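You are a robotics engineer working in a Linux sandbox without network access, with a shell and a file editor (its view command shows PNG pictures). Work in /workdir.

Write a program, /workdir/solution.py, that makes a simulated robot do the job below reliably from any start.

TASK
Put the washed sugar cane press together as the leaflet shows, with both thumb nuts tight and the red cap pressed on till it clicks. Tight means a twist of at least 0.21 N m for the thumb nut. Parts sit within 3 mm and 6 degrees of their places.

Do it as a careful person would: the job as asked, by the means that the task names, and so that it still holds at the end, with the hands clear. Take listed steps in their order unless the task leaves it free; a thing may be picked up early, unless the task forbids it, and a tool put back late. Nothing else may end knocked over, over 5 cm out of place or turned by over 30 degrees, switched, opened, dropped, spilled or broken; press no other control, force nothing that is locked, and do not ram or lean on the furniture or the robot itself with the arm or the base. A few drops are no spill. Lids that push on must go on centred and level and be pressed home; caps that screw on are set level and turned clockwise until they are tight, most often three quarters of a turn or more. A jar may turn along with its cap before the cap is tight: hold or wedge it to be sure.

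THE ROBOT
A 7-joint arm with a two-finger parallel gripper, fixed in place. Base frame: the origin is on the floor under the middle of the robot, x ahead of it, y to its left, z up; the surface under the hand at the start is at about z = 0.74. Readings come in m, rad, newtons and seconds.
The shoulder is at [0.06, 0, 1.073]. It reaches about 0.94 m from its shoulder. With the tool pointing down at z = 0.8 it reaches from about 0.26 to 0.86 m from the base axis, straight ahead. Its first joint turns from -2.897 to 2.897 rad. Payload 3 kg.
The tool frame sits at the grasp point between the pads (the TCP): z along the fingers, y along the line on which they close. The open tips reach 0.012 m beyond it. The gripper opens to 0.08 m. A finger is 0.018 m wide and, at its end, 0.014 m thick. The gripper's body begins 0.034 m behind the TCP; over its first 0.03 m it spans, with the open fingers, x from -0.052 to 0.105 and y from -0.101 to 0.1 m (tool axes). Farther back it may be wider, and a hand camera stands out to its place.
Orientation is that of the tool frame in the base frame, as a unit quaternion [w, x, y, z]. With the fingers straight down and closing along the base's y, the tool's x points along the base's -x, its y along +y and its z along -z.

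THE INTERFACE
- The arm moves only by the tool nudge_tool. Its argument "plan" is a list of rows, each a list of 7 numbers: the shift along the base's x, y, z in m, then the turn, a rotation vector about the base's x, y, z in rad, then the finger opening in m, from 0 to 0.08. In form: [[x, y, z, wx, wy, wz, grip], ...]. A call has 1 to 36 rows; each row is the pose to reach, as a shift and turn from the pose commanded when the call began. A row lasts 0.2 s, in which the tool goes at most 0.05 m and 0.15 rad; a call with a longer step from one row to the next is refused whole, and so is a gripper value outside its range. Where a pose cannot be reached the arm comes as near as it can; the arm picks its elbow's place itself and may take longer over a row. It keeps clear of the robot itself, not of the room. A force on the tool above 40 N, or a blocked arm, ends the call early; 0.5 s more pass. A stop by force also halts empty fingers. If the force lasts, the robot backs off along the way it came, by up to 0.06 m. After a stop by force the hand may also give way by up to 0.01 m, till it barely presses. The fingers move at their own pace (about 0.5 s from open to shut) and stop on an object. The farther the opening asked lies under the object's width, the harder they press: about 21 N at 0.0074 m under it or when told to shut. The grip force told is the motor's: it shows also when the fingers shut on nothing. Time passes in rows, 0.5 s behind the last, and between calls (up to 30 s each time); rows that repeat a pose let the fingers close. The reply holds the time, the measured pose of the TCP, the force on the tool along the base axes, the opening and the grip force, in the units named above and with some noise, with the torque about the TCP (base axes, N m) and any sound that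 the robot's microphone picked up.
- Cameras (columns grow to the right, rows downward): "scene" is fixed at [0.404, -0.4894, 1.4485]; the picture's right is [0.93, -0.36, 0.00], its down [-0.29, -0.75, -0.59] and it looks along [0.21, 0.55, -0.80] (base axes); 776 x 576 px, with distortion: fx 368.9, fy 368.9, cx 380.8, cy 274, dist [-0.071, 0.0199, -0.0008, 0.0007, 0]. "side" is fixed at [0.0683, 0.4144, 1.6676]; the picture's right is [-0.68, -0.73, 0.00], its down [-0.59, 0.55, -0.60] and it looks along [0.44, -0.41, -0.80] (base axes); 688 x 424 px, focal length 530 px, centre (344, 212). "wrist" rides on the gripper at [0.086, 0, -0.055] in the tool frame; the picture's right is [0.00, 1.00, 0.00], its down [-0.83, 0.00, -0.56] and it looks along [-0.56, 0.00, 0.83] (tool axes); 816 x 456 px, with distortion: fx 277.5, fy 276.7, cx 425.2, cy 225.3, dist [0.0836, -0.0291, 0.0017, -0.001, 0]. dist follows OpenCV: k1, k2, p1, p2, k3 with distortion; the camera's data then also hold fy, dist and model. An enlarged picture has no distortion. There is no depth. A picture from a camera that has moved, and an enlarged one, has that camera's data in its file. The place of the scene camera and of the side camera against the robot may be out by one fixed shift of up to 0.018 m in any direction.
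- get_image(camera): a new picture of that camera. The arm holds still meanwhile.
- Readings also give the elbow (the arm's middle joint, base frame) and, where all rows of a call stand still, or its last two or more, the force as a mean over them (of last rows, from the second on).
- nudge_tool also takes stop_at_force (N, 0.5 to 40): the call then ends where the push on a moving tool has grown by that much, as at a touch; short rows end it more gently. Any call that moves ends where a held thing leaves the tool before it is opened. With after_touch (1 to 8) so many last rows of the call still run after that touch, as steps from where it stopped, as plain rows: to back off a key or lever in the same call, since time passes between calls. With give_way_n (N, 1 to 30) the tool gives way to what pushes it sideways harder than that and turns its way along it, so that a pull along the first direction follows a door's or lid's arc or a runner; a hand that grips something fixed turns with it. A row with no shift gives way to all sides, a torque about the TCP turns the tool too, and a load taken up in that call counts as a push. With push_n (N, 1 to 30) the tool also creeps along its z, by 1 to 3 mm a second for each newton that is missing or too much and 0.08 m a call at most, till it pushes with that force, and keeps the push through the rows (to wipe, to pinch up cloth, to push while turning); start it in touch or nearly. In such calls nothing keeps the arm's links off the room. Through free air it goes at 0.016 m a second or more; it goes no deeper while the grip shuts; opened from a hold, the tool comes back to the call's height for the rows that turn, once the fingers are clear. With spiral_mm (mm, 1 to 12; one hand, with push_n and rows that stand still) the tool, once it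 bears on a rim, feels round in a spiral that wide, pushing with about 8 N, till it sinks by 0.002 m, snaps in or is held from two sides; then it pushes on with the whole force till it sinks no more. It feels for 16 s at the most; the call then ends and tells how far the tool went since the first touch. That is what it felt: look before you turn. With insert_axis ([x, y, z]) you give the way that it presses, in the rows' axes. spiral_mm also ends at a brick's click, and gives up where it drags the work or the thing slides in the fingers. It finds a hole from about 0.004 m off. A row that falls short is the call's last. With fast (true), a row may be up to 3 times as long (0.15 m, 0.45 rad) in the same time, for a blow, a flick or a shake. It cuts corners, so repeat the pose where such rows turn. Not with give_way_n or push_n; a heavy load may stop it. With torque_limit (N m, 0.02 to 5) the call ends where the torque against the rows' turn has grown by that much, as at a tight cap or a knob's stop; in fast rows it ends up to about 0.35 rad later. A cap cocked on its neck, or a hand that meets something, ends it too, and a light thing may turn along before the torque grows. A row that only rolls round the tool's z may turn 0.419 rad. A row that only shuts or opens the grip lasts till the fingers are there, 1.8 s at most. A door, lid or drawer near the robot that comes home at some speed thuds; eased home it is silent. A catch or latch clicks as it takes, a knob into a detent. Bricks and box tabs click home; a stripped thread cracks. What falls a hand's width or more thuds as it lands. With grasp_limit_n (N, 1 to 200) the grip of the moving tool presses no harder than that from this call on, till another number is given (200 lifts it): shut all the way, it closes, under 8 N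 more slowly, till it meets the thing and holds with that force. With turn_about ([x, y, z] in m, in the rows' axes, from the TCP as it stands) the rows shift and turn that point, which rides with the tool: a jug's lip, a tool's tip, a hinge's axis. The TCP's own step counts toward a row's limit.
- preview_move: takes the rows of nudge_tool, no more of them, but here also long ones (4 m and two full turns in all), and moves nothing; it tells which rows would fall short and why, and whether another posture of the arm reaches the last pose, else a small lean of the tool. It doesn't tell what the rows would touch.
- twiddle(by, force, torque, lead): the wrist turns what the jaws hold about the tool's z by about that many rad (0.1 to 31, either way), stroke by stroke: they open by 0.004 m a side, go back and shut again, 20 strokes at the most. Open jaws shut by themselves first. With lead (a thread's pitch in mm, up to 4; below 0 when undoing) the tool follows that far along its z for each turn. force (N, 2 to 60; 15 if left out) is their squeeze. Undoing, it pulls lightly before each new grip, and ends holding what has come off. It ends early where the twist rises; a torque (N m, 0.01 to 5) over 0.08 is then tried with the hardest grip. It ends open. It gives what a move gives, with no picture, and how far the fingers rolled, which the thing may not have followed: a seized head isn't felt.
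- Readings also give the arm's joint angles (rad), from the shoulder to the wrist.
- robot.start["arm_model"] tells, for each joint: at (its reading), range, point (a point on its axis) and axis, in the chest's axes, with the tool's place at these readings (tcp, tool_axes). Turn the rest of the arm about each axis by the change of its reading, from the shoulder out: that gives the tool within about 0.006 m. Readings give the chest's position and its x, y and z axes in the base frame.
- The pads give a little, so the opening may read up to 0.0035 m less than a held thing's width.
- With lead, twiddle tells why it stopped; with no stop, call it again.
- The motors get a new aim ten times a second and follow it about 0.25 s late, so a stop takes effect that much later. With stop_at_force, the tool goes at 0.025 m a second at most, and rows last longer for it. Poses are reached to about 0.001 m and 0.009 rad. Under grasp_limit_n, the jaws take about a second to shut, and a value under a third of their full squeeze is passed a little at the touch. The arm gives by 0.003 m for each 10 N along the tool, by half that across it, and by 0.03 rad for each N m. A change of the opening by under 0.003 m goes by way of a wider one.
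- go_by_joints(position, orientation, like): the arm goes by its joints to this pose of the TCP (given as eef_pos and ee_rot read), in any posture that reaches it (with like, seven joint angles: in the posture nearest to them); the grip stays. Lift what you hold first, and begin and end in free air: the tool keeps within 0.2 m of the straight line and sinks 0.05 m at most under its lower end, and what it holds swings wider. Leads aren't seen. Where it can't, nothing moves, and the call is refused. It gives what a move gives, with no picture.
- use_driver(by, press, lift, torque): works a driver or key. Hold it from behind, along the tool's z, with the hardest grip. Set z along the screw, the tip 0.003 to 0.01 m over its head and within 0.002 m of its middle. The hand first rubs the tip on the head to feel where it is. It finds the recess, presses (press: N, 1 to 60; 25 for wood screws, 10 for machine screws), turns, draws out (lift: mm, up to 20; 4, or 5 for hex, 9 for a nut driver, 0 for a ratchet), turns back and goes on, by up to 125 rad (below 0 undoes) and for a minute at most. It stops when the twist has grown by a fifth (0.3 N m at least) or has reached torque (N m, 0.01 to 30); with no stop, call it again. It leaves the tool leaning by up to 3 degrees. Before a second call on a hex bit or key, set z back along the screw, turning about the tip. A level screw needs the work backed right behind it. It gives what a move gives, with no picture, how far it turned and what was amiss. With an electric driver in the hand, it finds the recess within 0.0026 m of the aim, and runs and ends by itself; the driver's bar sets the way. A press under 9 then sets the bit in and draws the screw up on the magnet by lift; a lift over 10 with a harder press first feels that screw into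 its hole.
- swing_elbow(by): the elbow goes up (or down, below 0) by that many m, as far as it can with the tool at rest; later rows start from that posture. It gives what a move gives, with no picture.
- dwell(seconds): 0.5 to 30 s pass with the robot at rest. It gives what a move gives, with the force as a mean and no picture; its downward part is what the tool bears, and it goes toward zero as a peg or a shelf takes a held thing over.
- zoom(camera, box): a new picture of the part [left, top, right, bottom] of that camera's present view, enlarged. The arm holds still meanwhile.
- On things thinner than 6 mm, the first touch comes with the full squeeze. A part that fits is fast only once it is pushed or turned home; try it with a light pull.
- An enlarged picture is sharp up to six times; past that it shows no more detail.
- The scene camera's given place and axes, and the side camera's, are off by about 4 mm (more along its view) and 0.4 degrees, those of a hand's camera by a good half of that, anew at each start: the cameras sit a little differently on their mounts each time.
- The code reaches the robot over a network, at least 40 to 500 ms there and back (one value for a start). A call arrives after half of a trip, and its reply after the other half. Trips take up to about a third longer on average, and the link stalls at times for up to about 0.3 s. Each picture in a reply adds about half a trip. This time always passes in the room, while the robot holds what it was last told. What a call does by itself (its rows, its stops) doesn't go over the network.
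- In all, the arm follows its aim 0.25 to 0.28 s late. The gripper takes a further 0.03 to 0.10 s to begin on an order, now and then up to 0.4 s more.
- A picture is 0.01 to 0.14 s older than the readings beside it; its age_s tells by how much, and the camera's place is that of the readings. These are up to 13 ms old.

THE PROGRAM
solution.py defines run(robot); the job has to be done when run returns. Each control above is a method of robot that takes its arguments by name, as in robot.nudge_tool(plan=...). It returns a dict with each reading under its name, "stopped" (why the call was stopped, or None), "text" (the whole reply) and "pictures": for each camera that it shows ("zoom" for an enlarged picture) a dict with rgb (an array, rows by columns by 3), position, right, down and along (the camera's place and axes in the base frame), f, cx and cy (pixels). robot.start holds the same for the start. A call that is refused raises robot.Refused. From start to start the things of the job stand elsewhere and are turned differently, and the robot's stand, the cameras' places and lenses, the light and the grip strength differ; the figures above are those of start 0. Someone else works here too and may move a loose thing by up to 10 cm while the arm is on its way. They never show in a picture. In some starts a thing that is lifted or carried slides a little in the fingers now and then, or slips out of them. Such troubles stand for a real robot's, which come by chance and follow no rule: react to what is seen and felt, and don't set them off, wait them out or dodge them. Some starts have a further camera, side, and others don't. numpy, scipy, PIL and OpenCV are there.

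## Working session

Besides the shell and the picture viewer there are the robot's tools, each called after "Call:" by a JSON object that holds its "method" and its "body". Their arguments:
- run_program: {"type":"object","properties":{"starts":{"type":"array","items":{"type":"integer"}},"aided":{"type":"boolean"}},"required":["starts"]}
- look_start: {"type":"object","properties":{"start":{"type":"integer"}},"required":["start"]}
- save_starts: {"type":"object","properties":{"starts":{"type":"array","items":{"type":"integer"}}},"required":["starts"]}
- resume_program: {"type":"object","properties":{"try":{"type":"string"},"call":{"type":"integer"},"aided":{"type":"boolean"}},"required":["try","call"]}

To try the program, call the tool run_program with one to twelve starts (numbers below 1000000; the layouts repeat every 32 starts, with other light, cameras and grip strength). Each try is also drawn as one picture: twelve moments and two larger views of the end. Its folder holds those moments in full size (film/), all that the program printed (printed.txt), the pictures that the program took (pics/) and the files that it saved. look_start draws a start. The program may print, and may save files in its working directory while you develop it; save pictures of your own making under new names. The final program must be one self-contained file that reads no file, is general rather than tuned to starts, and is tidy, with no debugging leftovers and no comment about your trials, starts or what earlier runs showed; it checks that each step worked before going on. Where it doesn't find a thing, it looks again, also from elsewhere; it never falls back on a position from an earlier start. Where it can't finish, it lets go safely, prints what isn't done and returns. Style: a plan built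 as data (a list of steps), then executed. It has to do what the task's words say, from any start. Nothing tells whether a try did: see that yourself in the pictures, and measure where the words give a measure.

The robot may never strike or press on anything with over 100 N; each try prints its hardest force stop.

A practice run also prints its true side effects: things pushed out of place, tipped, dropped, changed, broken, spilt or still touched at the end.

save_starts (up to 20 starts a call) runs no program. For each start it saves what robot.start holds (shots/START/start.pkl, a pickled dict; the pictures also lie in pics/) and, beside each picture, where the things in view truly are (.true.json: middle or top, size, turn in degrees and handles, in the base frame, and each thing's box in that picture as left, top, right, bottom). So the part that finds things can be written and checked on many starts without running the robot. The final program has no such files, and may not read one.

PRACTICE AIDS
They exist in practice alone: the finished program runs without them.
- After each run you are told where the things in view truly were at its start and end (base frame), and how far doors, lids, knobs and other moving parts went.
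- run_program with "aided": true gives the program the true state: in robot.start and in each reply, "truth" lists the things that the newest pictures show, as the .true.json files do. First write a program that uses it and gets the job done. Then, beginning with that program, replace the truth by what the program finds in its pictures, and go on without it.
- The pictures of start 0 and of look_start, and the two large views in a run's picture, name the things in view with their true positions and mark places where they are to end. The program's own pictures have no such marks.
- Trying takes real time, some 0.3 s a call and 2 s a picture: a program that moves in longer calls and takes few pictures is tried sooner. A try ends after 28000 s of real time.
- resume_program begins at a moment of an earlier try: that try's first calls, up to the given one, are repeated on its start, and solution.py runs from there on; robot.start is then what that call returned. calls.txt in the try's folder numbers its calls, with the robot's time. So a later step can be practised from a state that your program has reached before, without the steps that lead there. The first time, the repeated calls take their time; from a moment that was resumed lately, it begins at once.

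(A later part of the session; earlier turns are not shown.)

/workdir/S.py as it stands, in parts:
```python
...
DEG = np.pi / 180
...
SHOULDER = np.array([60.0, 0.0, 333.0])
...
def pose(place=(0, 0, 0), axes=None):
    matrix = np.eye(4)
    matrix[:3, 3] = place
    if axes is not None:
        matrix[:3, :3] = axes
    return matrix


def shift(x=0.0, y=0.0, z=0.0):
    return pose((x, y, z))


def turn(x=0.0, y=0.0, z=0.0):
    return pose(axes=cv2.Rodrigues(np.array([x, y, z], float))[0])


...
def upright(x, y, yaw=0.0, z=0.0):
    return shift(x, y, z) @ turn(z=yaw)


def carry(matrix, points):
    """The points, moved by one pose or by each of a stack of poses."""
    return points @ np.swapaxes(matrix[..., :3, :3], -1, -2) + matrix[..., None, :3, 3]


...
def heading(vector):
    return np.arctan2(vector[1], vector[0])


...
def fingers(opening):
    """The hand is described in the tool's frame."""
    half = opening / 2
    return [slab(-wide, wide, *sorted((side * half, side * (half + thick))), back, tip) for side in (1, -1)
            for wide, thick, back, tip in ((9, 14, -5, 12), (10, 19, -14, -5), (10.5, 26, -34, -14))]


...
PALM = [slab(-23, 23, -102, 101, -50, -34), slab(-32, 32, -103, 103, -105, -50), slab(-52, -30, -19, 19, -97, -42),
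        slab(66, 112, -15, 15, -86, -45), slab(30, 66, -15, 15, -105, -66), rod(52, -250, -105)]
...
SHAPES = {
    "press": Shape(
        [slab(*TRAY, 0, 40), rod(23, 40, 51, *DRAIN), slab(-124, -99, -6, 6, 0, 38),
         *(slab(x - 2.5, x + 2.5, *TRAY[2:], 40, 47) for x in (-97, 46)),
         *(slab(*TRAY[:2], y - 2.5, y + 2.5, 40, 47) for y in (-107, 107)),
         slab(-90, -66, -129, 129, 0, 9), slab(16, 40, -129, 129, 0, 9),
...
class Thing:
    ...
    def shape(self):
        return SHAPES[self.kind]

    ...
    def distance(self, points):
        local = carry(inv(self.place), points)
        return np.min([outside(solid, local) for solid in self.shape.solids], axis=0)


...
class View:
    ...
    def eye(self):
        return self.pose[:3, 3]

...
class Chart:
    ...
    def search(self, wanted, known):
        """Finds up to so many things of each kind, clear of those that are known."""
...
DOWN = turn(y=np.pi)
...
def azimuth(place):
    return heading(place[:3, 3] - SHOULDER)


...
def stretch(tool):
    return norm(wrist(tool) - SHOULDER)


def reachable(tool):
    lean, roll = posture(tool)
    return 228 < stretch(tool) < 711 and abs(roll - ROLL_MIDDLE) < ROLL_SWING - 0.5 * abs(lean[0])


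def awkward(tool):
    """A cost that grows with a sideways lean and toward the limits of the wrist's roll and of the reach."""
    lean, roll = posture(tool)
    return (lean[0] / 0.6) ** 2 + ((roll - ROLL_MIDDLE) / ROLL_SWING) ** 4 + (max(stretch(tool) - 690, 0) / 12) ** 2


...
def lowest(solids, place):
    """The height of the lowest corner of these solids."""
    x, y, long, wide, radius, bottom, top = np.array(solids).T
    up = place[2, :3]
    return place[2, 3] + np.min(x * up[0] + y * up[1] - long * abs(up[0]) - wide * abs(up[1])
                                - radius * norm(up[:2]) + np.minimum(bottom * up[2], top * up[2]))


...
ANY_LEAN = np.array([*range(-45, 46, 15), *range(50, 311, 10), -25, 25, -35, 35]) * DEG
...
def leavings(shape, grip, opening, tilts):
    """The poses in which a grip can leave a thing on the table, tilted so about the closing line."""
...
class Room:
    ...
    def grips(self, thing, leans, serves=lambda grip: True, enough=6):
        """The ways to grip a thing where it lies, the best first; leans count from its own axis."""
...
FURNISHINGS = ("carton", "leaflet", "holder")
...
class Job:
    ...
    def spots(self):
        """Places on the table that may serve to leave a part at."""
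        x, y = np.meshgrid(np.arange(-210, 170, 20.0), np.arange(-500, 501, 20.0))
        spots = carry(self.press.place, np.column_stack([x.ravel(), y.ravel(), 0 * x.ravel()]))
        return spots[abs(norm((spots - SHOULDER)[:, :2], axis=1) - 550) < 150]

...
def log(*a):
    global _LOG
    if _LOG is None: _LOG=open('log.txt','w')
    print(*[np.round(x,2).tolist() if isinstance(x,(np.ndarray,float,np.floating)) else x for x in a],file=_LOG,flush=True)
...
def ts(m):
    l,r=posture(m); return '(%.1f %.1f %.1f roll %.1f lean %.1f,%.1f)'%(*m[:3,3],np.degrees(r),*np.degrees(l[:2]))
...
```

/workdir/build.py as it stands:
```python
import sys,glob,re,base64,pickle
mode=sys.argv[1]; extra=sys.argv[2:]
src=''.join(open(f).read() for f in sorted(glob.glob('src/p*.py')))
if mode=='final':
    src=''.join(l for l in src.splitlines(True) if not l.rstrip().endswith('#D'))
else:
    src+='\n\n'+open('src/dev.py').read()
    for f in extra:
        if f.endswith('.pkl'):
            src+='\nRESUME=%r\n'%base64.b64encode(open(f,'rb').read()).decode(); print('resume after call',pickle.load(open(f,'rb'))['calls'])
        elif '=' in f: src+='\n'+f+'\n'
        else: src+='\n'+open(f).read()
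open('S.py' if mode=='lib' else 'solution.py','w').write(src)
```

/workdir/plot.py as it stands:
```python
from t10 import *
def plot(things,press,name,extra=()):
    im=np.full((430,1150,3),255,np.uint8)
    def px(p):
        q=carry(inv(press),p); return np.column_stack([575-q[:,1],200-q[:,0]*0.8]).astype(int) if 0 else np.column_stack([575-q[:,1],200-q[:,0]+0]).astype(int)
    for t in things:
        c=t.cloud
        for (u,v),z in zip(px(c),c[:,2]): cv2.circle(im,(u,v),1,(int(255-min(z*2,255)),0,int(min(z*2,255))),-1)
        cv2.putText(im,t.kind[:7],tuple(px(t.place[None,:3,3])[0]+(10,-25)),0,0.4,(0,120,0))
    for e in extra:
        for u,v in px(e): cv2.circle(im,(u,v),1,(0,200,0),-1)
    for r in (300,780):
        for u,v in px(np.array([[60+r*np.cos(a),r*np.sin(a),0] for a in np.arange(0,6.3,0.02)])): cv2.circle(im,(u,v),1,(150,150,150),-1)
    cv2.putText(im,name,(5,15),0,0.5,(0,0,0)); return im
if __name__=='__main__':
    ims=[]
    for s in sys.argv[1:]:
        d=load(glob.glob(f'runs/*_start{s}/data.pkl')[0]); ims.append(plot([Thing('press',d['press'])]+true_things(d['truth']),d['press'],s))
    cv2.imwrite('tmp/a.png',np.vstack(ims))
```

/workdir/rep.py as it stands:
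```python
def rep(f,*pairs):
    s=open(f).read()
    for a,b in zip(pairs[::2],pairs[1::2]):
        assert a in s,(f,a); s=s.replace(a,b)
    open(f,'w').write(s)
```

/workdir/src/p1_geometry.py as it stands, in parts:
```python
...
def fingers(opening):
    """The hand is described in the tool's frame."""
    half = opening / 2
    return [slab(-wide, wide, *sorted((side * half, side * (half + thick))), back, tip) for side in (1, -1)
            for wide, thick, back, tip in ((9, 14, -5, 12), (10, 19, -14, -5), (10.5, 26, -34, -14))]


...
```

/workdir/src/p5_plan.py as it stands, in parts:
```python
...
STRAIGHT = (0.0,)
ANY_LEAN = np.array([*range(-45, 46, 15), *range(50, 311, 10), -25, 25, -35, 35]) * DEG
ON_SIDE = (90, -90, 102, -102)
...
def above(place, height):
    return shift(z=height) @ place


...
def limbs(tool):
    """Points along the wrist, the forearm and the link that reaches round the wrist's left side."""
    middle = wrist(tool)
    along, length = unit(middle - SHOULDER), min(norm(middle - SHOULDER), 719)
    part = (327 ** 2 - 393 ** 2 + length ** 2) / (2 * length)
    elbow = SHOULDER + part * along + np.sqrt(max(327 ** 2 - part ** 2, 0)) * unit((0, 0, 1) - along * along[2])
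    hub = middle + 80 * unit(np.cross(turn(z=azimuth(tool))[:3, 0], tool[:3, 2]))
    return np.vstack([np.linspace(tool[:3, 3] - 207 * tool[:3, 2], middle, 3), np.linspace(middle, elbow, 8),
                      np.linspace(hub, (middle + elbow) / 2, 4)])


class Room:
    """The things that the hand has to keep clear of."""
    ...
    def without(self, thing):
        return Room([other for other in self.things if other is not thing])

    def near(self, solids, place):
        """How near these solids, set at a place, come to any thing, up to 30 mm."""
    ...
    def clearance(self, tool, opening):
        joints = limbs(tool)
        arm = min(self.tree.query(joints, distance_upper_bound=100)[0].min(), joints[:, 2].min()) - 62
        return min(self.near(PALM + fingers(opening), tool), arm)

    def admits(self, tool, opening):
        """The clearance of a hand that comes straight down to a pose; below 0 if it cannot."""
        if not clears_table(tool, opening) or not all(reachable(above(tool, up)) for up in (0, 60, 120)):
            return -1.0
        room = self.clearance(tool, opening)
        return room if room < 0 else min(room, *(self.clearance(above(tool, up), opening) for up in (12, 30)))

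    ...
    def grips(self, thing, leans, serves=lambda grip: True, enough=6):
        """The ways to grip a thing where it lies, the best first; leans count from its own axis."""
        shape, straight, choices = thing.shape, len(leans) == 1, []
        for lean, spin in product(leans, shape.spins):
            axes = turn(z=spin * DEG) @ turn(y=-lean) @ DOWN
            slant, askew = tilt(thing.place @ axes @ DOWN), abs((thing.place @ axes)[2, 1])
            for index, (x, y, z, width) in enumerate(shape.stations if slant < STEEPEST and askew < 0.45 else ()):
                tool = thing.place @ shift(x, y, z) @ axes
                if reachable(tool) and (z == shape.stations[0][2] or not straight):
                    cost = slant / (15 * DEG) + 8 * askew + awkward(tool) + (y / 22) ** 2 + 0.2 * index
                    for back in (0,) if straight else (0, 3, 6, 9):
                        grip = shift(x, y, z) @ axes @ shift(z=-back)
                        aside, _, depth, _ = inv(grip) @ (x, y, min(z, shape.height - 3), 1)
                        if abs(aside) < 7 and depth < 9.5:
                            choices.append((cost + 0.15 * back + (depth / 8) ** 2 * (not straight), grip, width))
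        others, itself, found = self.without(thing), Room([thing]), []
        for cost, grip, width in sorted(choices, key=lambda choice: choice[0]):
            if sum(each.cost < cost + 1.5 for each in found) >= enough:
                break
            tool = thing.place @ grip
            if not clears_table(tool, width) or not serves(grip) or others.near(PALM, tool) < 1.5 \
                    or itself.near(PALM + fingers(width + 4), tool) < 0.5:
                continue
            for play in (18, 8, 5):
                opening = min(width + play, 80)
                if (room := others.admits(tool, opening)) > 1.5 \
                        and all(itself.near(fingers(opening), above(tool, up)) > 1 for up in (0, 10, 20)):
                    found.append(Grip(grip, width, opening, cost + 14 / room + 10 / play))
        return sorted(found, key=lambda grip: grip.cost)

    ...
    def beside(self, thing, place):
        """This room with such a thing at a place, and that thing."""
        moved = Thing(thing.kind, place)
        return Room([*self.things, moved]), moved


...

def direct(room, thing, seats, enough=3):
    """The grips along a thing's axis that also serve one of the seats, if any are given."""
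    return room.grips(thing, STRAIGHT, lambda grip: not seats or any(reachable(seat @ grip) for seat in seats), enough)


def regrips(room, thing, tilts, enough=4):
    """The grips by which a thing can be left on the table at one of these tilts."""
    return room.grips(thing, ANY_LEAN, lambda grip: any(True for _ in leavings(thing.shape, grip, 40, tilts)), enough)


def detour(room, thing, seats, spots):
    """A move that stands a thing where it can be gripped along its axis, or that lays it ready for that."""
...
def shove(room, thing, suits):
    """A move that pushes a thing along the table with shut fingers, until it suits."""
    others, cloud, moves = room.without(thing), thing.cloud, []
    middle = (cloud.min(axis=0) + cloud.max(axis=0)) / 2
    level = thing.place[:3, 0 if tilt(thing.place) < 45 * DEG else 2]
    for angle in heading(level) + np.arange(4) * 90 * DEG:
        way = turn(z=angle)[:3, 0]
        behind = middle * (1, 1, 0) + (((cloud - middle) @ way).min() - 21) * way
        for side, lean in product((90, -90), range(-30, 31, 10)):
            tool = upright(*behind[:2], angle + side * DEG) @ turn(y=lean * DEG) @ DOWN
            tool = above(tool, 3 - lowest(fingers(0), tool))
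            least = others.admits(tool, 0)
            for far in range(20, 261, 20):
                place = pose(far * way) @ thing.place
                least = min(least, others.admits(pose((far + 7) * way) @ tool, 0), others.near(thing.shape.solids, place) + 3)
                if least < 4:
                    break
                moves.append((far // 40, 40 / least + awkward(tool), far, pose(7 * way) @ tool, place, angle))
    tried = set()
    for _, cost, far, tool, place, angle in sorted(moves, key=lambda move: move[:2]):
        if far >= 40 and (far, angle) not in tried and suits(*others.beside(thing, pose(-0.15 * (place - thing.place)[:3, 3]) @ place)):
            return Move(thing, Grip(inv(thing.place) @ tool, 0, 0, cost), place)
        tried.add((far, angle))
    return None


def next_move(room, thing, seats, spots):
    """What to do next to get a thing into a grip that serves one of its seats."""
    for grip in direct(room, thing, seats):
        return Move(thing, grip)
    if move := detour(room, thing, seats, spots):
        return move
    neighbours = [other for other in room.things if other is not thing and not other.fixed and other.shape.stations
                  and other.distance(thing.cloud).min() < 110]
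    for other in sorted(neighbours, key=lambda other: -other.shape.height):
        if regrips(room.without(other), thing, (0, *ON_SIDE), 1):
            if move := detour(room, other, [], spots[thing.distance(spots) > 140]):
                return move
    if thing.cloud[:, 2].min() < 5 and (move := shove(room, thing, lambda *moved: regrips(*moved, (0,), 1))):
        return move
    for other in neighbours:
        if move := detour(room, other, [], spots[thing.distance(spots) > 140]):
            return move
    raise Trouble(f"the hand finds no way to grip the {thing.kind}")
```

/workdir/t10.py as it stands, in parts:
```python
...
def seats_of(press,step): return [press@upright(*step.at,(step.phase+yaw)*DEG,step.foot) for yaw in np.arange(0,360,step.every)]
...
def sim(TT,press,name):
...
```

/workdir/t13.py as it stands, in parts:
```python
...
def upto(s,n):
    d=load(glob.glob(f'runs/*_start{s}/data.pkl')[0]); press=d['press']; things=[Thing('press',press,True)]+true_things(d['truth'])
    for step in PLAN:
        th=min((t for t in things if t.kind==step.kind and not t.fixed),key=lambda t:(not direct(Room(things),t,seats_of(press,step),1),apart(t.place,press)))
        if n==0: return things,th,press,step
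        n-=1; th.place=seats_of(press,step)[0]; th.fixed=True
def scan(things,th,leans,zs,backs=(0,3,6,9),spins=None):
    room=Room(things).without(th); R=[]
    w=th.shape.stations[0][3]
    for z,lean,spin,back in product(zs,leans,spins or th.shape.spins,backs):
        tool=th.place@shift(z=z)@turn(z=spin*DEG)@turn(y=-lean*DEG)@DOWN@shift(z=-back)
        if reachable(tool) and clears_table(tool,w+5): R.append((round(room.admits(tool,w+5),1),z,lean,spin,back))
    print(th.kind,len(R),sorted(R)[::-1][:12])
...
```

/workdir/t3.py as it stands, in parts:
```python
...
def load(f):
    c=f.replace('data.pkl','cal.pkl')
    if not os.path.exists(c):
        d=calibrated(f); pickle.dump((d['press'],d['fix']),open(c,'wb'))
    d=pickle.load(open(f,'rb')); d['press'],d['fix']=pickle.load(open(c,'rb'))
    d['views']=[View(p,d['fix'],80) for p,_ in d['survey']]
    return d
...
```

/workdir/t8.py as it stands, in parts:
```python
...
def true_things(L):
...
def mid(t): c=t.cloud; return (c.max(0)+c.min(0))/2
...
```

```bash
cd /workdir && python3 - <<'EOF'
from rep import rep
rep('src/p5_plan.py','ANY_LEAN = np.array([*range(-45, 46, 15), *range(50, 311, 10), -25, 25, -35, 35]) * DEG','ANY_LEAN = np.array([*range(-45, 50, 5), *range(50, 311, 10)]) * DEG')
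EOF
python3 build.py lib; cat > t14.py <<'EOF'
from t13 import *
things,th,press,step=upto(9,9); scan(things,th,range(-50,51,5),(14,17,20),(0,3,6))
room=Room(things).without(th)
tool=th.place@shift(z=14)@turn(z=170*DEG)@turn(y=30*DEG)@DOWN@shift(z=-6)
print(ts(tool),[(t.kind,round(Room([t]).near(PALM+fingers(33),tool)),round(t.distance(limbs(tool)).min()-62)) for t in room.things if Room([t]).clearance(tool,33)<15], limbs(tool)[:,2].min()-62)
things,th,press,step=upto(11,7); others=Room(things).without(th)
way=-th.place[:3,1]*np.sign(th.place[:3,1]@press[:3,1])
for f in range(60,261,20):
    g=regrips(*others.beside(th,pose(f*way)@th.place),(0,),1); print(f,[round(x.cost,1) for x in g[:1]],end='; ')
cloud=th.cloud; middle=(cloud.min(0)+cloud.max(0))/2; angle=heading(way); behind=middle*(1,1,0)+(((cloud-middle)@way).min()-21)*way
for side,lean in [(90,l) for l in (25,30,35,40,45)]+[(-90,l) for l in (-5,0,5,20,25,30,35)]:
    tool=upright(*behind[:2],angle+side*DEG)@turn(y=lean*DEG)@DOWN; tool=above(tool,4-lowest(fingers(0),tool))
    print('  ',side,lean,[round(others.admits(pose(f*way)@tool,0)) for f in range(0,261,20)])
EOF
python3 t14.py; grep -n "grip nut\|grip cr" runs/015_start9/log.txt runs/015_start5/log.txt | cut -c1-200
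```

```text
nut 175 [(np.float64(14.8), 20, 30, 0, 6), (np.float64(14.8), 20, -30, 180, 6), (np.float64(-3.3), 20, 30, 350, 6), (np.float64(-3.3), 20, -30, 170, 6), (np.float64(-4.9), 20, 30, 350, 3), (np.float64(-4.9), 20, -30, 170, 3), (np.float64(-5.1), 17, 30, 350, 6), (np.float64(-5.1), 17, -30, 170, 6), (np.float64(-6.5), 17, -30, 170, 3), (np.float64(-6.7), 14, -30, 170, 6), (np.float64(-14.5), 20, -35, 170, 6), (np.float64(-15.2), 20, -35, 170, 3)]
(873.1 -295.4 19.2 roll 189.0 lean 4.7,-29.6) [('press', 30, 2), ('plate', 30, -8)] 93.17637809818513
60 []; 80 []; 100 []; 120 [np.float64(12.1)]; 140 [np.float64(8.0)]; 160 [np.float64(5.4)]; 180 [np.float64(3.7)]; 200 [np.float64(2.7)]; 220 [np.float64(2.1)]; 240 [np.float64(2.1)]; 260 [np.float64(2.1)];    90 25 [10, 10, -1, -8, -8, -2, 3, 2, 2, 11, 14, 12, 7, 5]
   90 30 [18, 18, 3, -2, -2, 2, 11, 10, 8, 7, 3, 1, -2, -6]
   90 35 [15, 13, 9, 5, 3, 4, -3, -4, -9, -11, -14, -17, -19, -1]
   90 40 [-3, -4, -9, -8, -15, -14, -20, -21, -1, -1, -1, -1, -1, -1]
   90 45 [-1, -1, -1, -1, -1, -1, -1, -1, -1, -1, -1, -1, -1, -1]
   -90 -5 [10, 6, 4, 2, 1, 0, -3, -5, -10, -10, -9, -13, -12, -10]
   -90 0 [11, 11, 11, 9, 7, 4, 1, -2, -2, -2, -6, -9, -11, -10]
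   -90 5 [7, 7, 6, 1, -5, -11, -12, -7, 0, 1, -2, -4, -5, -5]
   -90 20 [-6, -6, -8, -15, -29, -39, -39, -31, -23, -37, -42, -36, -22, -18]
   -90 25 [-10, -11, -9, -18, -34, -44, -42, -28, -23, -39, -49, -42, -28, -19]
   -90 30 [-10, -12, -10, -21, -39, -53, -48, -33, -20, -33, -41, -40, -28, -1]
   -90 35 [-12, -14, -13, -21, -34, -43, -43, -30, -23, -23, -32, -32, -24, -1]
runs/015_start9/log.txt:271: grip nut (745.6 -239.2 14.0 roll 79.4 lean 0.0,-0.0) [0.0, 0.0, 14.0] 46 1.41 False
runs/015_start9/log.txt:275: grip nut (745.3 -239.4 14.0 roll 69.4 lean 0.0,-0.0) [0.0, 0.0, 14.0] 46 1.42 False
runs/015_start9/log.txt:297: grip nut (877.1 -295.5 17.0 roll 180.0 lean 0.0,-40.0) [0.0, 0.0, 16.98] 46 5.2 (700.1 -280.4 0.0 yaw -20.0 tilt 0.0)
runs/015_start9/log.txt:301: grip nut (875.7 -296.6 17.0 roll 180.2 lean 0.1,-40.0) [0.0, 0.0, 16.98] 46 5.05 (700.1 -280.4 0.0 yaw -20.0 tilt 0.0)
runs/015_start9/log.txt:314: grip nut (700.1 -280.4 14.0 roll 43.7 lean 0.0,-0.0) [0.0, 0.0, 14.0] 46 1.21 False
runs/015_start9/log.txt:318: grip nut (700.3 -279.5 14.0 roll 43.6 lean 0.0,-0.0) [0.0, 0.0, 14.0] 46 1.22 False
runs/015_start9/log.txt:433: grip crank (531.1 241.6 14.0 roll 81.1 lean 0.0,-0.0) [0.0, 0.0, 14.0] 46 1.02 False
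runs/015_start9/log.txt:437: grip crank (531.3 242.7 14.0 roll 80.9 lean 0.0,-0.0) [0.0, 0.0, 14.0] 46 1.02 False
runs/015_start5/log.txt:270: grip nut (586.3 -131.6 15.4 roll 13.9 lean 2.4,-9.7) [0.0, 0.0, 15.38] 36 3.44 (539.7 -130.3 0.0 yaw 20.0 tilt 0.0)
runs/015_start5/log.txt:273: grip nut (585.9 -130.9 14.0 roll 13.8 lean 0.0,-0.0) [0.0, 0.0, 14.0] 46 9.12 False
runs/015_start5/log.txt:297: grip nut (770.0 -499.9 17.0 roll 185.0 lean 3.5,-39.8) [0.0, 0.0, 16.98] 46 5.54 (639.0 -390.6 0.0 yaw -100.0 tilt 0.0)
runs/015_start5/log.txt:301: grip nut (770.5 -499.6 17.0 roll 185.0 lean 3.5,-39.9) [0.0, 0.0, 16.98] 46 5.59 (639.0 -390.6 0.0 yaw -100.0 tilt 0.0)
runs/015_start5/log.txt:319: grip nut (639.0 -390.6 14.0 roll 44.0 lean 0.0,-0.0) [0.0, 0.0, 14.0] 46 1.02 False
runs/015_start5/log.txt:322: grip nut (637.6 -392.4 14.0 roll 44.2 lean 0.0,-0.0) [0.0, 0.0, 14.0] 46 1.02 False
runs/015_start5/log.txt:453: grip crank (546.6 246.9 14.0 roll 56.3 lean 0.0,-0.0) [0.0, 0.0, 14.0] 46 1.02 False
runs/015_start5/log.txt:456: grip crank (546.4 246.3 14.0 roll 55.7 lean 0.0,-0.0) [0.0, 0.0, 14.0] 46 1.02 False
```

```bash
cd /workdir && grep -n -i "leant" runs/015*/printed.txt runs/015*/log.txt runs/016*/log.txt | cut -c1-260 | head; sed -n 301,313p runs/015_start5/log.txt | cut -c1-200; cat > t14.py <<'EOF'
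from t13 import *
def tl(x,y,z,roll,l0,l1):
    p=pose((x,y,z)); return p@turn(z=azimuth(p))@turn(l0*DEG,l1*DEG,0)@turn(z=roll*DEG)@DOWN
import re
for s,n in ((5,9),(9,9)):
    things,th,press,step=upto(s,n); fixed=[t for t in things if t.fixed]
    L=open(f'runs/015_start{s}/log.txt').read().splitlines()[296:318]
    for l in L:
        m=re.search(r'#(\d+).*\((\S+) (\S+) (\S+) roll (\S+) lean (\S+),(\S+)\).* F(\S+)',l)
        if m:
            tool=tl(*map(float,m.groups()[1:7])); P=limbs(tool); D=np.min([t.distance(P) for t in fixed],axis=0)
            print(s,m.group(1),m.groups()[3:],D.argmin(),D[:11].min().round(),D[11:].round())
EOF
python3 t14.py
```

```text
runs/015_start5/log.txt:311:   #242 t733 nu 3 (639.6 -392.8 26.1 roll 83.7 lean -39.6,3.9) w27.0 F-0,0,-1.1 T0.01,-0.02,0.00 q-0.1,-0.5,-1.1 the forearm leant on something, up to 19 N
runs/015_start5/log.txt:312:   #243 t734 nu 2 (637.2 -391.8 24.0 roll 83.8 lean -39.7,4.1) w27.0 F0,0,-0.4 T0.00,-0.01,0.02 q-0.1,-0.5,-1.1 the forearm leant on something, up to 20 N
runs/015_start5/log.txt:313:   #244 t735 nu 2 (636.9 -391.9 24.2 roll 83.8 lean -39.7,4.1) w27.0 F-0,-2,0.0 T-0.01,-0.02,0.01 q-0.1,-0.5,-1.1 the forearm leant on something, up to 22 N
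runs/015_start5/log.txt:314:   #245 t736 nu 2 (637.6 -392.0 24.4 roll 83.7 lean -39.7,4.1) w27.0 F1,-0,0.2 T0.03,-0.01,0.03 q-0.1,-0.5,-1.1 the forearm leant on something, up to 30 N
runs/015_start5/log.txt:315:   #246 t738 nu 2 (637.2 -392.0 24.5 roll 83.5 lean -39.8,4.4) w27.0 F0,1,0.1 T0.00,-0.01,-0.02 q-0.1,-0.5,-1.1 the forearm leant on something, up to 33 N | hardest press of base, trunk or arm so far: 33 N
runs/015_start5/log.txt:316:   #247 t739 nu 11 stop_=3 (637.9 -393.0 24.9 roll 83.7 lean -40.0,4.1) w27.0 F0,-1,0.2 T-0.01,0.00,-0.02 q-0.1,-0.5,-1.1 the forearm leant on something, up to 48 N | hardest press of base, trunk or arm so far: 47 N | stops so far: 
runs/015_start5/log.txt:317:   #248 t740 nu 2 (638.0 -393.2 25.2 roll 83.6 lean -40.1,4.1) w40.9 F0,-0,0.0 T0.00,-0.03,0.01 q-0.1,-0.5,-1.1 the forearm leant on something, up to 19 N | hardest press of base, trunk or arm so far: 47 N | stops so far: 1
runs/015_start5/log.txt:318:   #249 t742 nu 3 (638.5 -393.1 59.0 roll 83.7 lean -40.0,4.1) w40.9 F-0,-0,-1.0 T0.00,-0.06,-0.01 q-0.1,-0.5,-1.1 the forearm leant on something, up to 17 N | hardest press of base, trunk or arm so far: 47 N | stops so far: 1
 grip nut (770.5 -499.6 17.0 roll 185.0 lean 3.5,-39.9) [0.0, 0.0, 16.98] 46 5.59 (639.0 -390.6 0.0 yaw -100.0 tilt 0.0)
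   #235 t720 nu 5 (771.3 -499.4 31.4 roll 184.9 lean 3.5,-39.7) w45.8 F0,-0,0.4 T-0.02,-0.01,0.02 q-0.8,0.3,-3.0 
   #236 t721 nu 2 (769.8 -500.1 31.3 roll 185.0 lean 3.5,-39.7) w45.8 F0,-1,0.7 T0.04,0.02,-0.03 q-0.8,0.3,-3.0 
   #237 t722 nu 2 (771.1 -499.1 31.2 roll 184.9 lean 3.5,-39.7) w45.8 F-1,-1,0.8 T0.01,-0.01,-0.04 q-0.8,0.3,-3.0 
   #238 t724 nu 4 stop_=6 (770.0 -500.0 17.0 roll 185.0 lean 3.5,-39.7) w45.8 F1,-1,0.3 T0.00,0.02,-0.03 q-0.8,0.3,-3.0 
   #239 t725 nu 3 (769.9 -500.1 16.8 roll 185.0 lean 3.5,-39.7) w27.0 F0,1,0.0 T0.02,0.01,0.01 q-0.8,0.3,-3.0 
   #240 t732 nu 28 (639.0 -390.6 31.3 roll 84.0 lean -39.7,4.3) w27.0 F0,1,0.0 T0.02,-0.02,0.01 q-0.1,-0.5,-1.1 
   skew [0.33, 0.04, -0.04]
  fit34 hold 0.98 d [-1.56, -0.02, 0.72] rot [0.0, 1.2, -0.0] 
   kept [-0.0, 0.0, -0.45]
   #242 t733 nu 3 (639.6 -392.8 26.1 roll 83.7 lean -39.6,3.9) w27.0 F-0,0,-1.1 T0.01,-0.02,0.00 q-0.1,-0.5,-1.1 the forearm leant on something, up to 19 N
   #243 t734 nu 2 (637.2 -391.8 24.0 roll 83.8 lean -39.7,4.1) w27.0 F0,0,-0.4 T0.00,-0.01,0.02 q-0.1,-0.5,-1.1 the forearm leant on something, up to 20 N
   #244 t735 nu 2 (636.9 -391.9 24.2 roll 83.8 lean -39.7,4.1) w27.0 F-0,-2,0.0 T-0.01,-0.02,0.01 q-0.1,-0.5,-1.1 the forearm leant on something, up to 22 N
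5 233 ('145.9', '185.0', '3.5', '-39.7', '1,-0,0.2') 11 257.0 [196. 224. 268. 321.]
5 235 ('31.4', '184.9', '3.5', '-39.7', '0,-0,0.4') 11 220.0 [153. 171. 211. 260.]
5 236 ('31.3', '185.0', '3.5', '-39.7', '0,-1,0.7') 11 221.0 [154. 172. 213. 261.]
5 237 ('31.2', '184.9', '3.5', '-39.7', '-1,-1,0.8') 11 220.0 [153. 171. 211. 260.]
5 238 ('17.0', '185.0', '3.5', '-39.7', '1,-1,0.3') 11 214.0 [154. 169. 204. 251.]
5 239 ('16.8', '185.0', '3.5', '-39.7', '0,1,0.0') 11 214.0 [154. 169. 204. 250.]
5 240 ('31.3', '84.0', '-39.7', '4.3', '0,1,0.0') 11 91.0 [ 15.  85. 166. 248.]
5 242 ('26.1', '83.7', '-39.6', '3.9', '-0,0,-1.1') 11 89.0 [ 13.  81. 163. 245.]
5 243 ('24.0', '83.8', '-39.7', '4.1', '0,0,-0.4') 11 88.0 [ 12.  81. 162. 244.]
5 244 ('24.2', '83.8', '-39.7', '4.1', '-0,-2,0.0') 11 88.0 [ 12.  81. 163. 245.]
5 245 ('24.4', '83.7', '-39.7', '4.1', '1,-0,0.2') 11 88.0 [ 12.  81. 162. 244.]
5 246 ('24.5', '83.5', '-39.8', '4.4', '0,1,0.1') 11 88.0 [ 12.  80. 162. 244.]
5 247 ('24.9', '83.7', '-40.0', '4.1', '0,-1,0.2') 11 88.0 [ 13.  80. 162. 244.]
5 248 ('25.2', '83.6', '-40.1', '4.1', '0,-0,0.0') 11 88.0 [ 13.  80. 161. 243.]
5 249 ('59.0', '83.7', '-40.0', '4.1', '-0,-0,-1.0') 11 112.0 [ 39. 106. 185. 266.]
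9 229 ('146.5', '179.8', '-0.2', '-39.8', '-0,0,0.2') 11 155.0 [114. 151. 200. 260.]
9 231 ('29.5', '180.1', '-0.0', '-40.2', '1,0,0.0') 11 99.0 [ 28.  54. 118. 187.]
9 232 ('29.3', '180.1', '0.1', '-40.1', '1,0,-0.4') 11 98.0 [ 28.  54. 118. 187.]
9 233 ('17.6', '180.1', '0.1', '-40.1', '1,-0,0.6') 11 96.0 [ 27.  48. 112. 181.]
9 234 ('17.8', '180.1', '0.1', '-40.1', '1,-0,0.3') 11 96.0 [ 27.  48. 112. 181.]
9 235 ('31.7', '163.6', '-11.4', '-38.3', '0,-0,-1.1') 11 121.0 [ 87. 162. 232. 301.]
9 237 ('27.1', '163.7', '-13.0', '-43.5', '-1,1,-0.4') 11 117.0 [ 73. 147. 223. 292.]
9 238 ('26.8', '163.6', '-13.1', '-43.5', '1,-0,-0.6') 11 117.0 [ 73. 147. 223. 292.]
9 239 ('19.2', '163.5', '-13.1', '-43.4', '-1,-1,0.5') 11 114.0 [ 69. 142. 217. 288.]
9 240 ('19.3', '163.5', '-12.9', '-43.7', '-0,0,0.2') 11 115.0 [ 69. 142. 217. 288.]
9 241 ('53.3', '163.6', '-12.8', '-43.7', '0,0,-1.2') 11 130.0 [ 92. 168. 240. 309.]
9 242 ('146.4', '43.8', '-0.1', '-0.1', '-0,0,-0.6') 11 259.0 [226. 271. 325. 384.]
```

```bash
cd /workdir && python3 - <<'EOF'
from rep import rep
rep('src/p5_plan.py','''    """Points along the wrist, the forearm and the link that reaches round the wrist's left side."""''','''    """Balls along the wrist, the forearm and the link round the wrist's left side: middles and radii."""''',
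'''    return np.vstack([np.linspace(tool[:3, 3] - 207 * tool[:3, 2], middle, 3), np.linspace(middle, elbow, 8),
                      np.linspace(hub, (middle + elbow) / 2, 4)])''','''    balls = [np.linspace(tool[:3, 3] - 207 * tool[:3, 2], middle, 3), np.linspace(middle, elbow, 8),
             np.linspace(hub, (middle + elbow) / 2, 4)]
    return np.vstack(balls), np.repeat((62, 46), (11, 4))''',
'''        joints = limbs(tool)
        arm = min(self.tree.query(joints, distance_upper_bound=100)[0].min(), joints[:, 2].min()) - 62
''','''        balls, radii = limbs(tool)
        arm = np.min(np.minimum(self.tree.query(balls, distance_upper_bound=100)[0], balls[:, 2]) - radii)
''',
'''    for angle in heading(level) + np.arange(4) * 90 * DEG:
        way = turn(z=angle)[:3, 0]''','''    for quarter, askew in product(range(4), (0, 5, -5)):
        angle = heading(level) + (90 * quarter + askew) * DEG
        way = turn(z=angle)[:3, 0]''',
'range(-30, 31, 10)):','range(-35, 36, 5)):','tool = above(tool, 3 - lowest','tool = above(tool, 4 - lowest',
'''                if least < 4:''','''                if least < 3:''','moves.append((far // 40, 40 / least + awkward(tool),','moves.append((far // 60, 40 / least + awkward(tool) + abs(askew) / 3,',
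'''                  and other.distance(thing.cloud).min() < 110]
    for other in sorted(neighbours, key=lambda other: -other.shape.height):
        if regrips(room.without(other), thing, (0, *ON_SIDE), 1):
            if move := detour(room, other, [], spots[thing.distance(spots) > 140]):
                return move
    if thing.cloud[:, 2].min() < 5 and (move := shove(room, thing, lambda *moved: regrips(*moved, (0,), 1))):
        return move
    for other in neighbours:
        if move := detour(room, other, [], spots[thing.distance(spots) > 140]):
            return move
''','''                  and other.distance(thing.cloud).min() < 110]
    blockers = [other for other in neighbours if regrips(room.without(other), thing, (0, *ON_SIDE), 1)]
    for other in [*blockers, thing, *neighbours]:
        if other is not thing:
            move = detour(room, other, [], spots[thing.distance(spots) > 115 + 2 * other.shape.size])
        elif thing.cloud[:, 2].min() < 5:
            move = shove(room, thing, lambda *moved: regrips(*moved, (0,), 1))
        if move:
            return move
''','''def direct(room''','''def direct(room''')
EOF
python3 build.py lib; export OMP_NUM_THREADS=1 OPENBLAS_NUM_THREADS=1; (python3 t10.py 11 0 1 2 3 5 & python3 t10.py 10 12 15 7 9 14; wait)
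```

```text
10 t5 short roller r581 tilt90>90 lean0,0>0,0 z32 c2 t1; short roller r526 tilt90>0 lean1,-39>1,-49 z99 c4 t0
11 t11 short roller r541 tilt90>0 lean-23,39>6,-44 z54 c14 t1; plate STUCK r635 [118.  -1.] t6
12 t6 long roller r758 tilt90>90 lean-3,-9>4,-9 z48 c2 t1; long roller r406 tilt90>0 lean-14,37>11,48 z102 c5 t0
15 t4 short roller r740 tilt90>90 lean0,0>0,0 z32 c2 t0; short roller r548 tilt90>0 lean-26,29>7,-49 z99 c4 t0
0 t5 short roller r806 tilt90>90 lean-21,-21>12,27 z32 c5 t0; short roller r696 tilt90>0 lean-18,-35>-3,-49 z99 c4 t0
1 t4 bushing tight 7.1 off 0 open 5
7 t7 
9 t5 nut STUCK r868 [ 166. -276.] t1
2 t7 
14 t4 
3 t4 plate tight 5.7 off 30 open 18
5 t13 BLOCKER crank r545 tilt0>0 lean0,0>0,0 z14 c1 t5; plate STUCK r625 [-56. 268.] t4
```

```bash
cd /workdir && grep -n "grip plate" runs/015_start5/log.txt | cut -c1-200; cat > t14.py <<'EOF'
from t13 import *
from plot import plot
def why(room,tool,op): return [(t.kind,round(Room([t]).near(PALM+fingers(op),tool)),round(Room([t]).clearance(tool,op))) for t in room.things if Room([t]).clearance(tool,op)<10]
things,th,press,step=upto(9,9); scan(things,th,range(-50,51,5),(14,),(0,3,6))
print(len(Room(things).grips(th,ANY_LEAN)),len(regrips(Room(things),th,(0,))))
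for g in regrips(Room(things),th,(0,)): print(ts(th.place@g.tool),g.opening,g.cost)
im=[plot(things,press,'9')]
things,th,press,step=upto(5,7); im.append(plot(things,press,'5')); cv2.imwrite('tmp/a.png',np.vstack(im))
room=Room(things).without(th)
for y in (0,30,-30):
  for spin in (90,270):
    tool=th.place@shift(0,y,17)@turn(z=spin*DEG)@DOWN; print(y,spin,ts(tool),reachable(tool),round(room.admits(tool,66)),why(room,tool,66),reachable(seats_of(press,step)[0]@inv(th.place)@tool))
things,th,press,step=upto(11,7); others=Room(things).without(th)
way=-th.place[:3,1]*np.sign(th.place[:3,1]@press[:3,1])
cloud=th.cloud; middle=(cloud.min(0)+cloud.max(0))/2; angle=heading(way)-5*DEG; way=turn(z=angle)[:3,0]; behind=middle*(1,1,0)+(((cloud-middle)@way).min()-21)*way
for side,lean in [(90,l) for l in (30,35)]+[(-90,l) for l in (-5,0,5)]:
    tool=upright(*behind[:2],angle+side*DEG)@turn(y=lean*DEG)@DOWN; tool=above(tool,4-lowest(fingers(0),tool))
    print('  ',side,lean,[round(others.admits(pose(f*way)@tool,0)) for f in range(0,261,20)],why(others,pose(140*way)@tool,0))
EOF
python3 t14.py
```

```text
227: grip plate (653.0 115.5 17.0 roll 77.7 lean 0.0,-0.0) [0.0, -80.0, 17.0] 63 22.76 False
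231: grip plate (654.2 195.9 18.9 roll 70.4 lean -14.1,5.0) [0.0, 0.0, 18.92] 66 10.82 (561.2 429.6 0.0 yaw 0.0 tilt 0.0)
247: grip plate (561.2 429.6 17.0 roll 49.4 lean 0.0,-0.0) [0.0, 0.0, 17.0] 76 1.02 False
251: grip plate (561.2 430.1 17.0 roll 49.1 lean 0.0,-0.0) [0.0, 0.0, 17.0] 76 1.02 False
nut 37 [(np.float64(9.3), 14, -30, 170, 6), (np.float64(-0.8), 14, -35, 170, 6), (np.float64(-1.2), 14, -35, 170, 3), (np.float64(-4.7), 14, -50, 170, 6), (np.float64(-5.6), 14, -40, 170, 3), (np.float64(-5.7), 14, -40, 170, 6), (np.float64(-7.6), 14, -30, 160, 6), (np.float64(-7.8), 14, -45, 170, 3), (np.float64(-8.4), 14, -45, 170, 6), (np.float64(-8.7), 14, -30, 160, 3), (np.float64(-14.7), 14, -45, 160, 3), (np.float64(-15.6), 14, -50, 160, 6)]
0 0
0 90 (654.0 197.0 17.0 roll 70.7 lean 0.0,-0.0) True 1 [('crank', 5, 5), ('holder', 1, 1)] True
0 270 (654.0 197.0 17.0 roll -109.3 lean -0.0,0.0) True 1 [('crank', 5, 5), ('holder', 1, 1)] True
30 90 (654.5 227.0 17.0 roll 68.1 lean 0.0,-0.0) True 1 [('holder', 1, 1)] True
30 270 (654.5 227.0 17.0 roll -111.9 lean -0.0,0.0) True 1 [('holder', 1, 1)] True
-30 90 (653.5 167.0 17.0 roll 73.3 lean 0.0,-0.0) True -7 [('crank', -7, -7), ('holder', 1, 1)] True
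-30 270 (653.5 167.0 17.0 roll -106.7 lean -0.0,0.0) True -7 [('crank', -7, -7), ('holder', 1, 1)] True
   90 30 [24, 21, 14, 3, 2, 2, 11, 8, 8, 10, 7, 8, 4, 5] [('short roller', 8, 8)]
   90 35 [6, 3, 3, 1, -1, -1, -4, -4, -8, -5, -11, -9, -14, -13] [('leaflet', 1, -5)]
   -90 -5 [1, 1, 2, 0, -1, -2, -5, -6, -8, -9, -10, -10, -10, -10] [('leaflet', -6, -6)]
   -90 0 [10, 8, 6, 5, 3, 1, -1, -2, -2, -2, -2, -2, -3, -5] [('long roller', 30, 7), ('leaflet', -2, -2)]
   -90 5 [8, 8, 7, 1, -2, -9, -12, -9, 0, 1, 4, 3, 1, -1] [('short roller', 22, 2), ('long roller', 30, -9), ('leaflet', 9, 9)]
```

View /workdir/tmp/a.png

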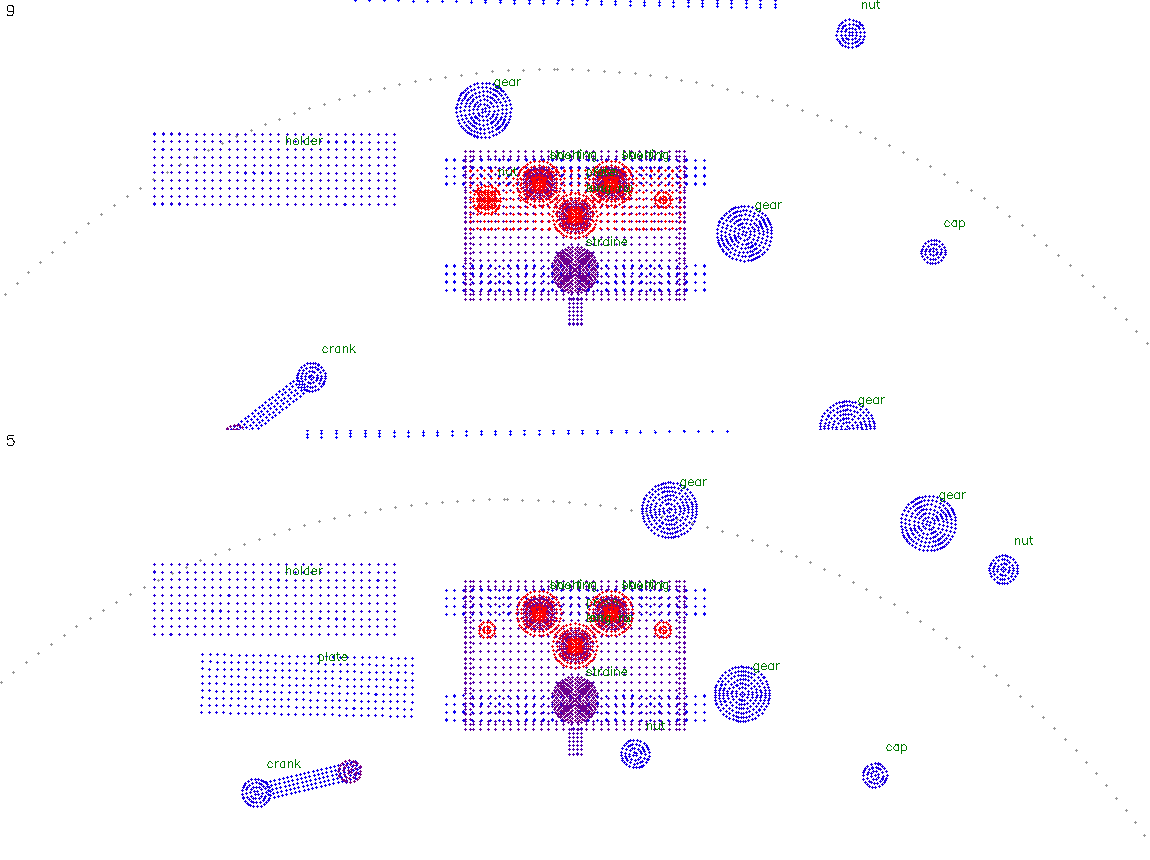

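```bash
cd /workdir && python3 - <<'EOF'
from rep import rep
rep('src/p5_plan.py','min(z, shape.height - 3), 1)','min(z, shape.height - 4), 1)','if abs(aside) < 7 and depth < 9.5:','if abs(aside) < 8.5 and depth < 11.8:','if least < 3:','if least < 1.5:','place) + 3)','place) + 1)')
rep('src/p1_geometry.py','((9, 14, -5, 12), (10, 19, -14, -5), (10.5, 26, -34, -14))','((9, 14, -5, 12), (9.5, 16.5, -9, -5), (10, 19.5, -14, -9), (10.5, 26, -34, -14))')
EOF
python3 build.py lib; export OMP_NUM_THREADS=1 OPENBLAS_NUM_THREADS=1; (python3 t10.py 11 0 1 2 3 5 & python3 t10.py 10 12 15 7 9 14; wait)
```

```text
10 t5 short roller r581 tilt90>90 lean0,0>0,0 z32 c2 t1; short roller r526 tilt90>0 lean1,-39>1,-49 z99 c4 t0
12 t7 long roller r758 tilt90>90 lean-3,-9>4,-9 z48 c2 t0; long roller r406 tilt90>0 lean-14,37>11,48 z102 c5 t0
11 t15 short roller r541 tilt90>0 lean-23,39>6,-44 z54 c14 t0; SHOVE 139 plate r635 tilt0>0 lean4,29>-2,29 z19 c22 t9; plate r657 tilt0>0 lean23,9>15,-19 z17 c8 t1
15 t4 short roller r740 tilt90>90 lean0,0>0,0 z32 c2 t0; short roller r548 tilt90>0 lean-26,29>7,-49 z99 c4 t0
0 t6 short roller r806 tilt90>90 lean-21,-21>12,27 z32 c5 t0; short roller r696 tilt90>0 lean-18,-35>-3,-49 z99 c4 t0
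7 t8 
1 t5 bushing tight 8.3 off 0 open 5
9 t6 nut STUCK r868 [ 166. -276.] t1
2 t7 
14 t4 
3 t4 plate tight 5.7 off 30 open 18
5 t5 plate tight 6.5 off 0 open 5; nut r868 tilt0>0 lean3,-44>44,3 z16 c7 t0
```

```bash
cd /workdir && cat > t14.py <<'EOF'
from t13 import *
things,th,press,step=upto(9,9); room=Room(things)
for g in room.grips(th,ANY_LEAN): print(ts(th.place@g.tool),g.opening,g.cost,g.tool[:3,3], len(list(leavings(th.shape,g.tool,g.opening,(0,15,-15)))))
tool=th.place@shift(z=14)@turn(z=170*DEG)@turn(y=30*DEG)@DOWN
print(reachable(tool),stretch(tool),ts(tool))
EOF
python3 t14.py
```

```text
False 713.2583455765678 (876.0 -296.0 14.0 roll 188.9 lean 4.7,-29.6)
```

```bash
cd /workdir && python3 - <<'EOF'
from rep import rep
rep('src/p5_plan.py','if reachable(tool) and (z == shape','if reachable(tool @ shift(z=-6)) and (z == shape')
EOF
python3 build.py lib; cat > t15.py <<'EOF'
from t10 import *
import pickle
def truths():
    out={}
    for s in (0,1,2,3,5,7,9,10,11,12,14,15):
        d=load(glob.glob(f'runs/*_start{s}/data.pkl')[0]); out[s]=(d['press'],[(t.kind,t.place) for t in true_things(d['truth'])])
    pickle.dump(out,open('tmp/truths.pkl','wb'))
if not os.path.exists('tmp/truths.pkl'): truths()
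TR=pickle.load(open('tmp/truths.pkl','rb'))
def rand(seed,gap=18):
    rng=np.random.default_rng(seed); press,T=TR[list(TR)[seed%12]]
    things=[Thing('press',press,True)]+[Thing(k,p) for k,p in T if k in FURNISHINGS]
    for k,p in sorted(T,key=lambda t:-SHAPES[t[0]].size):
        if k in FURNISHINGS: continue
        while True:
            rest=SHAPES[k].rests[1] if 'roller' in k and rng.random()<0.15 else np.eye(4)
            t=Thing(k,press@upright(rng.uniform(-235,170),rng.uniform(-480,480),rng.uniform(0,6.28))@rest)
            c=t.cloud; q=carry(inv(press),c)
            if 290<norm((mid(t)-SHOULDER)[:2])<885 and q[:,0].min()>-248 and min(o.distance(c*(1,1,0)+(0,0,4)).min() for o in things)>gap: things.append(t); break
    return things[1:],press
if __name__=='__main__':
    for seed in range(int(sys.argv[1]),int(sys.argv[2])): sim(*rand(seed),seed)
EOF
export OMP_NUM_THREADS=1 OPENBLAS_NUM_THREADS=1; python3 t10.py 9; python3 -c "
from t15 import *
G=[]
for s,(press,T) in TR.items():
    th=[Thing('press',press)]+[Thing(k,p) for k,p in T]
    G.append(sorted(round(min(o.distance(t.cloud*(1,1,0)+(0,0,4)).min() for o in th if o is not t)) for t in th if t.shape.stations)[:4])
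print(G)"; (python3 t15.py 0 16 > tmp/r1.txt & python3 t15.py 16 32 > tmp/r2.txt; wait); cat tmp/r1.txt tmp/r2.txt | tr ';' '\n' | grep -E "STUCK|LOOP|SHOVE|BLOCKER|seat" | cut -c1-120
```

```text
9 t5 nut r868 tilt0>0 lean4,-29>-8,-28 z19 c11 t0
[[6, 8, 22, 27], [5, 14, 23, 32], [4, 6, 15, 17], [6, 16, 18, 26], [11, 11, 20, 25], [5, 18, 19, 21], [14, 21, 25, 34], [-2, 2, 24, 25], [-4, 22, 23, 34], [1, 9, 13, 33], [23, 25, 34, 35], [13, 21, 30, 32]]
4 t12 BLOCKER gear r794 tilt0>0 lean-2,-4>-1,4 z14 c4 t2
 BLOCKER nut r736 tilt0>0 lean0,0>0,0 z14 c2 t3
 plate STUCK r833 [  90. -312.] t2
 nut STUCK r676 [107.  -1.] t2
10 t11 BLOCKER gear r773 tilt0>0 lean0,0>0,0 z14 c1 t1
 plate STUCK r861 [ 152. -281.] t2
16 t10 BLOCKER long roller r844 tilt0>0 lean0,-20>4,-19 z102 c2 t3
 BLOCKER nut r757 tilt0>0 lean0,0>0,0 z14 c2 t1
 plate STUCK r872 [ 138. -355.] t1
22 t11 BLOCKER long roller r808 tilt0>0 lean-4,-9>0,-9 z102 c2 t7
 gear STUCK r863 [ 167. -239.] t1
 cap STUCK r880 [103. 454.] t1
 plate STUCK r831 [126. 451.] t3
 plate STUCK r850 [120. 433.] t2
30 t19 BLOCKER short roller r565 tilt0>0 lean0,0>0,0 z99 c1 t11
```

```bash
cd /workdir && python3 -c "
from t15 import *
import json
for k in ('top plate','crank','gear','long roller','short roller','thumb nut','crank cap','bronze bushing','juice strainer'):
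    R=[]
    for s in range(16):
        seen=[]
        for f in glob.glob(f'shots/{s}/pics/*.true.json'):
            L=json.load(open(f)); L=L['things'] if isinstance(L,dict) and 'things' in L else L
            for t in (L if isinstance(L,list) else [v for v in L.values() if isinstance(v,list)][0]):
                c=1000*np.array(t.get('centre',t.get('top')))
                if t['name']==k and not any(norm(c-x)<5 for x in seen): seen.append(c); R.append(int(norm((c-SHOULDER)[:2])))
    print(k,len(R),sorted(R)[-7:],sorted(R)[:3])
"
```

```text
top plate 16 [606, 625, 635, 642, 642, 676, 689] [300, 463, 496]
crank 16 [523, 524, 528, 536, 555, 576, 629] [351, 408, 430]
gear 48 [786, 787, 796, 804, 820, 854, 867] [318, 371, 389]
long roller 16 [677, 695, 704, 750, 814, 817, 847] [396, 400, 407]
short roller 32 [792, 796, 806, 807, 809, 843, 885] [359, 374, 382]
thumb nut 32 [664, 726, 744, 773, 844, 868, 868] [296, 350, 370]
crank cap 16 [585, 620, 626, 679, 696, 707, 848] [389, 421, 429]
bronze bushing 48 [728, 740, 744, 785, 797, 801, 805] [248, 310, 311]
juice strainer 16 [585, 607, 649, 672, 694, 766, 851] [413, 451, 476]
```

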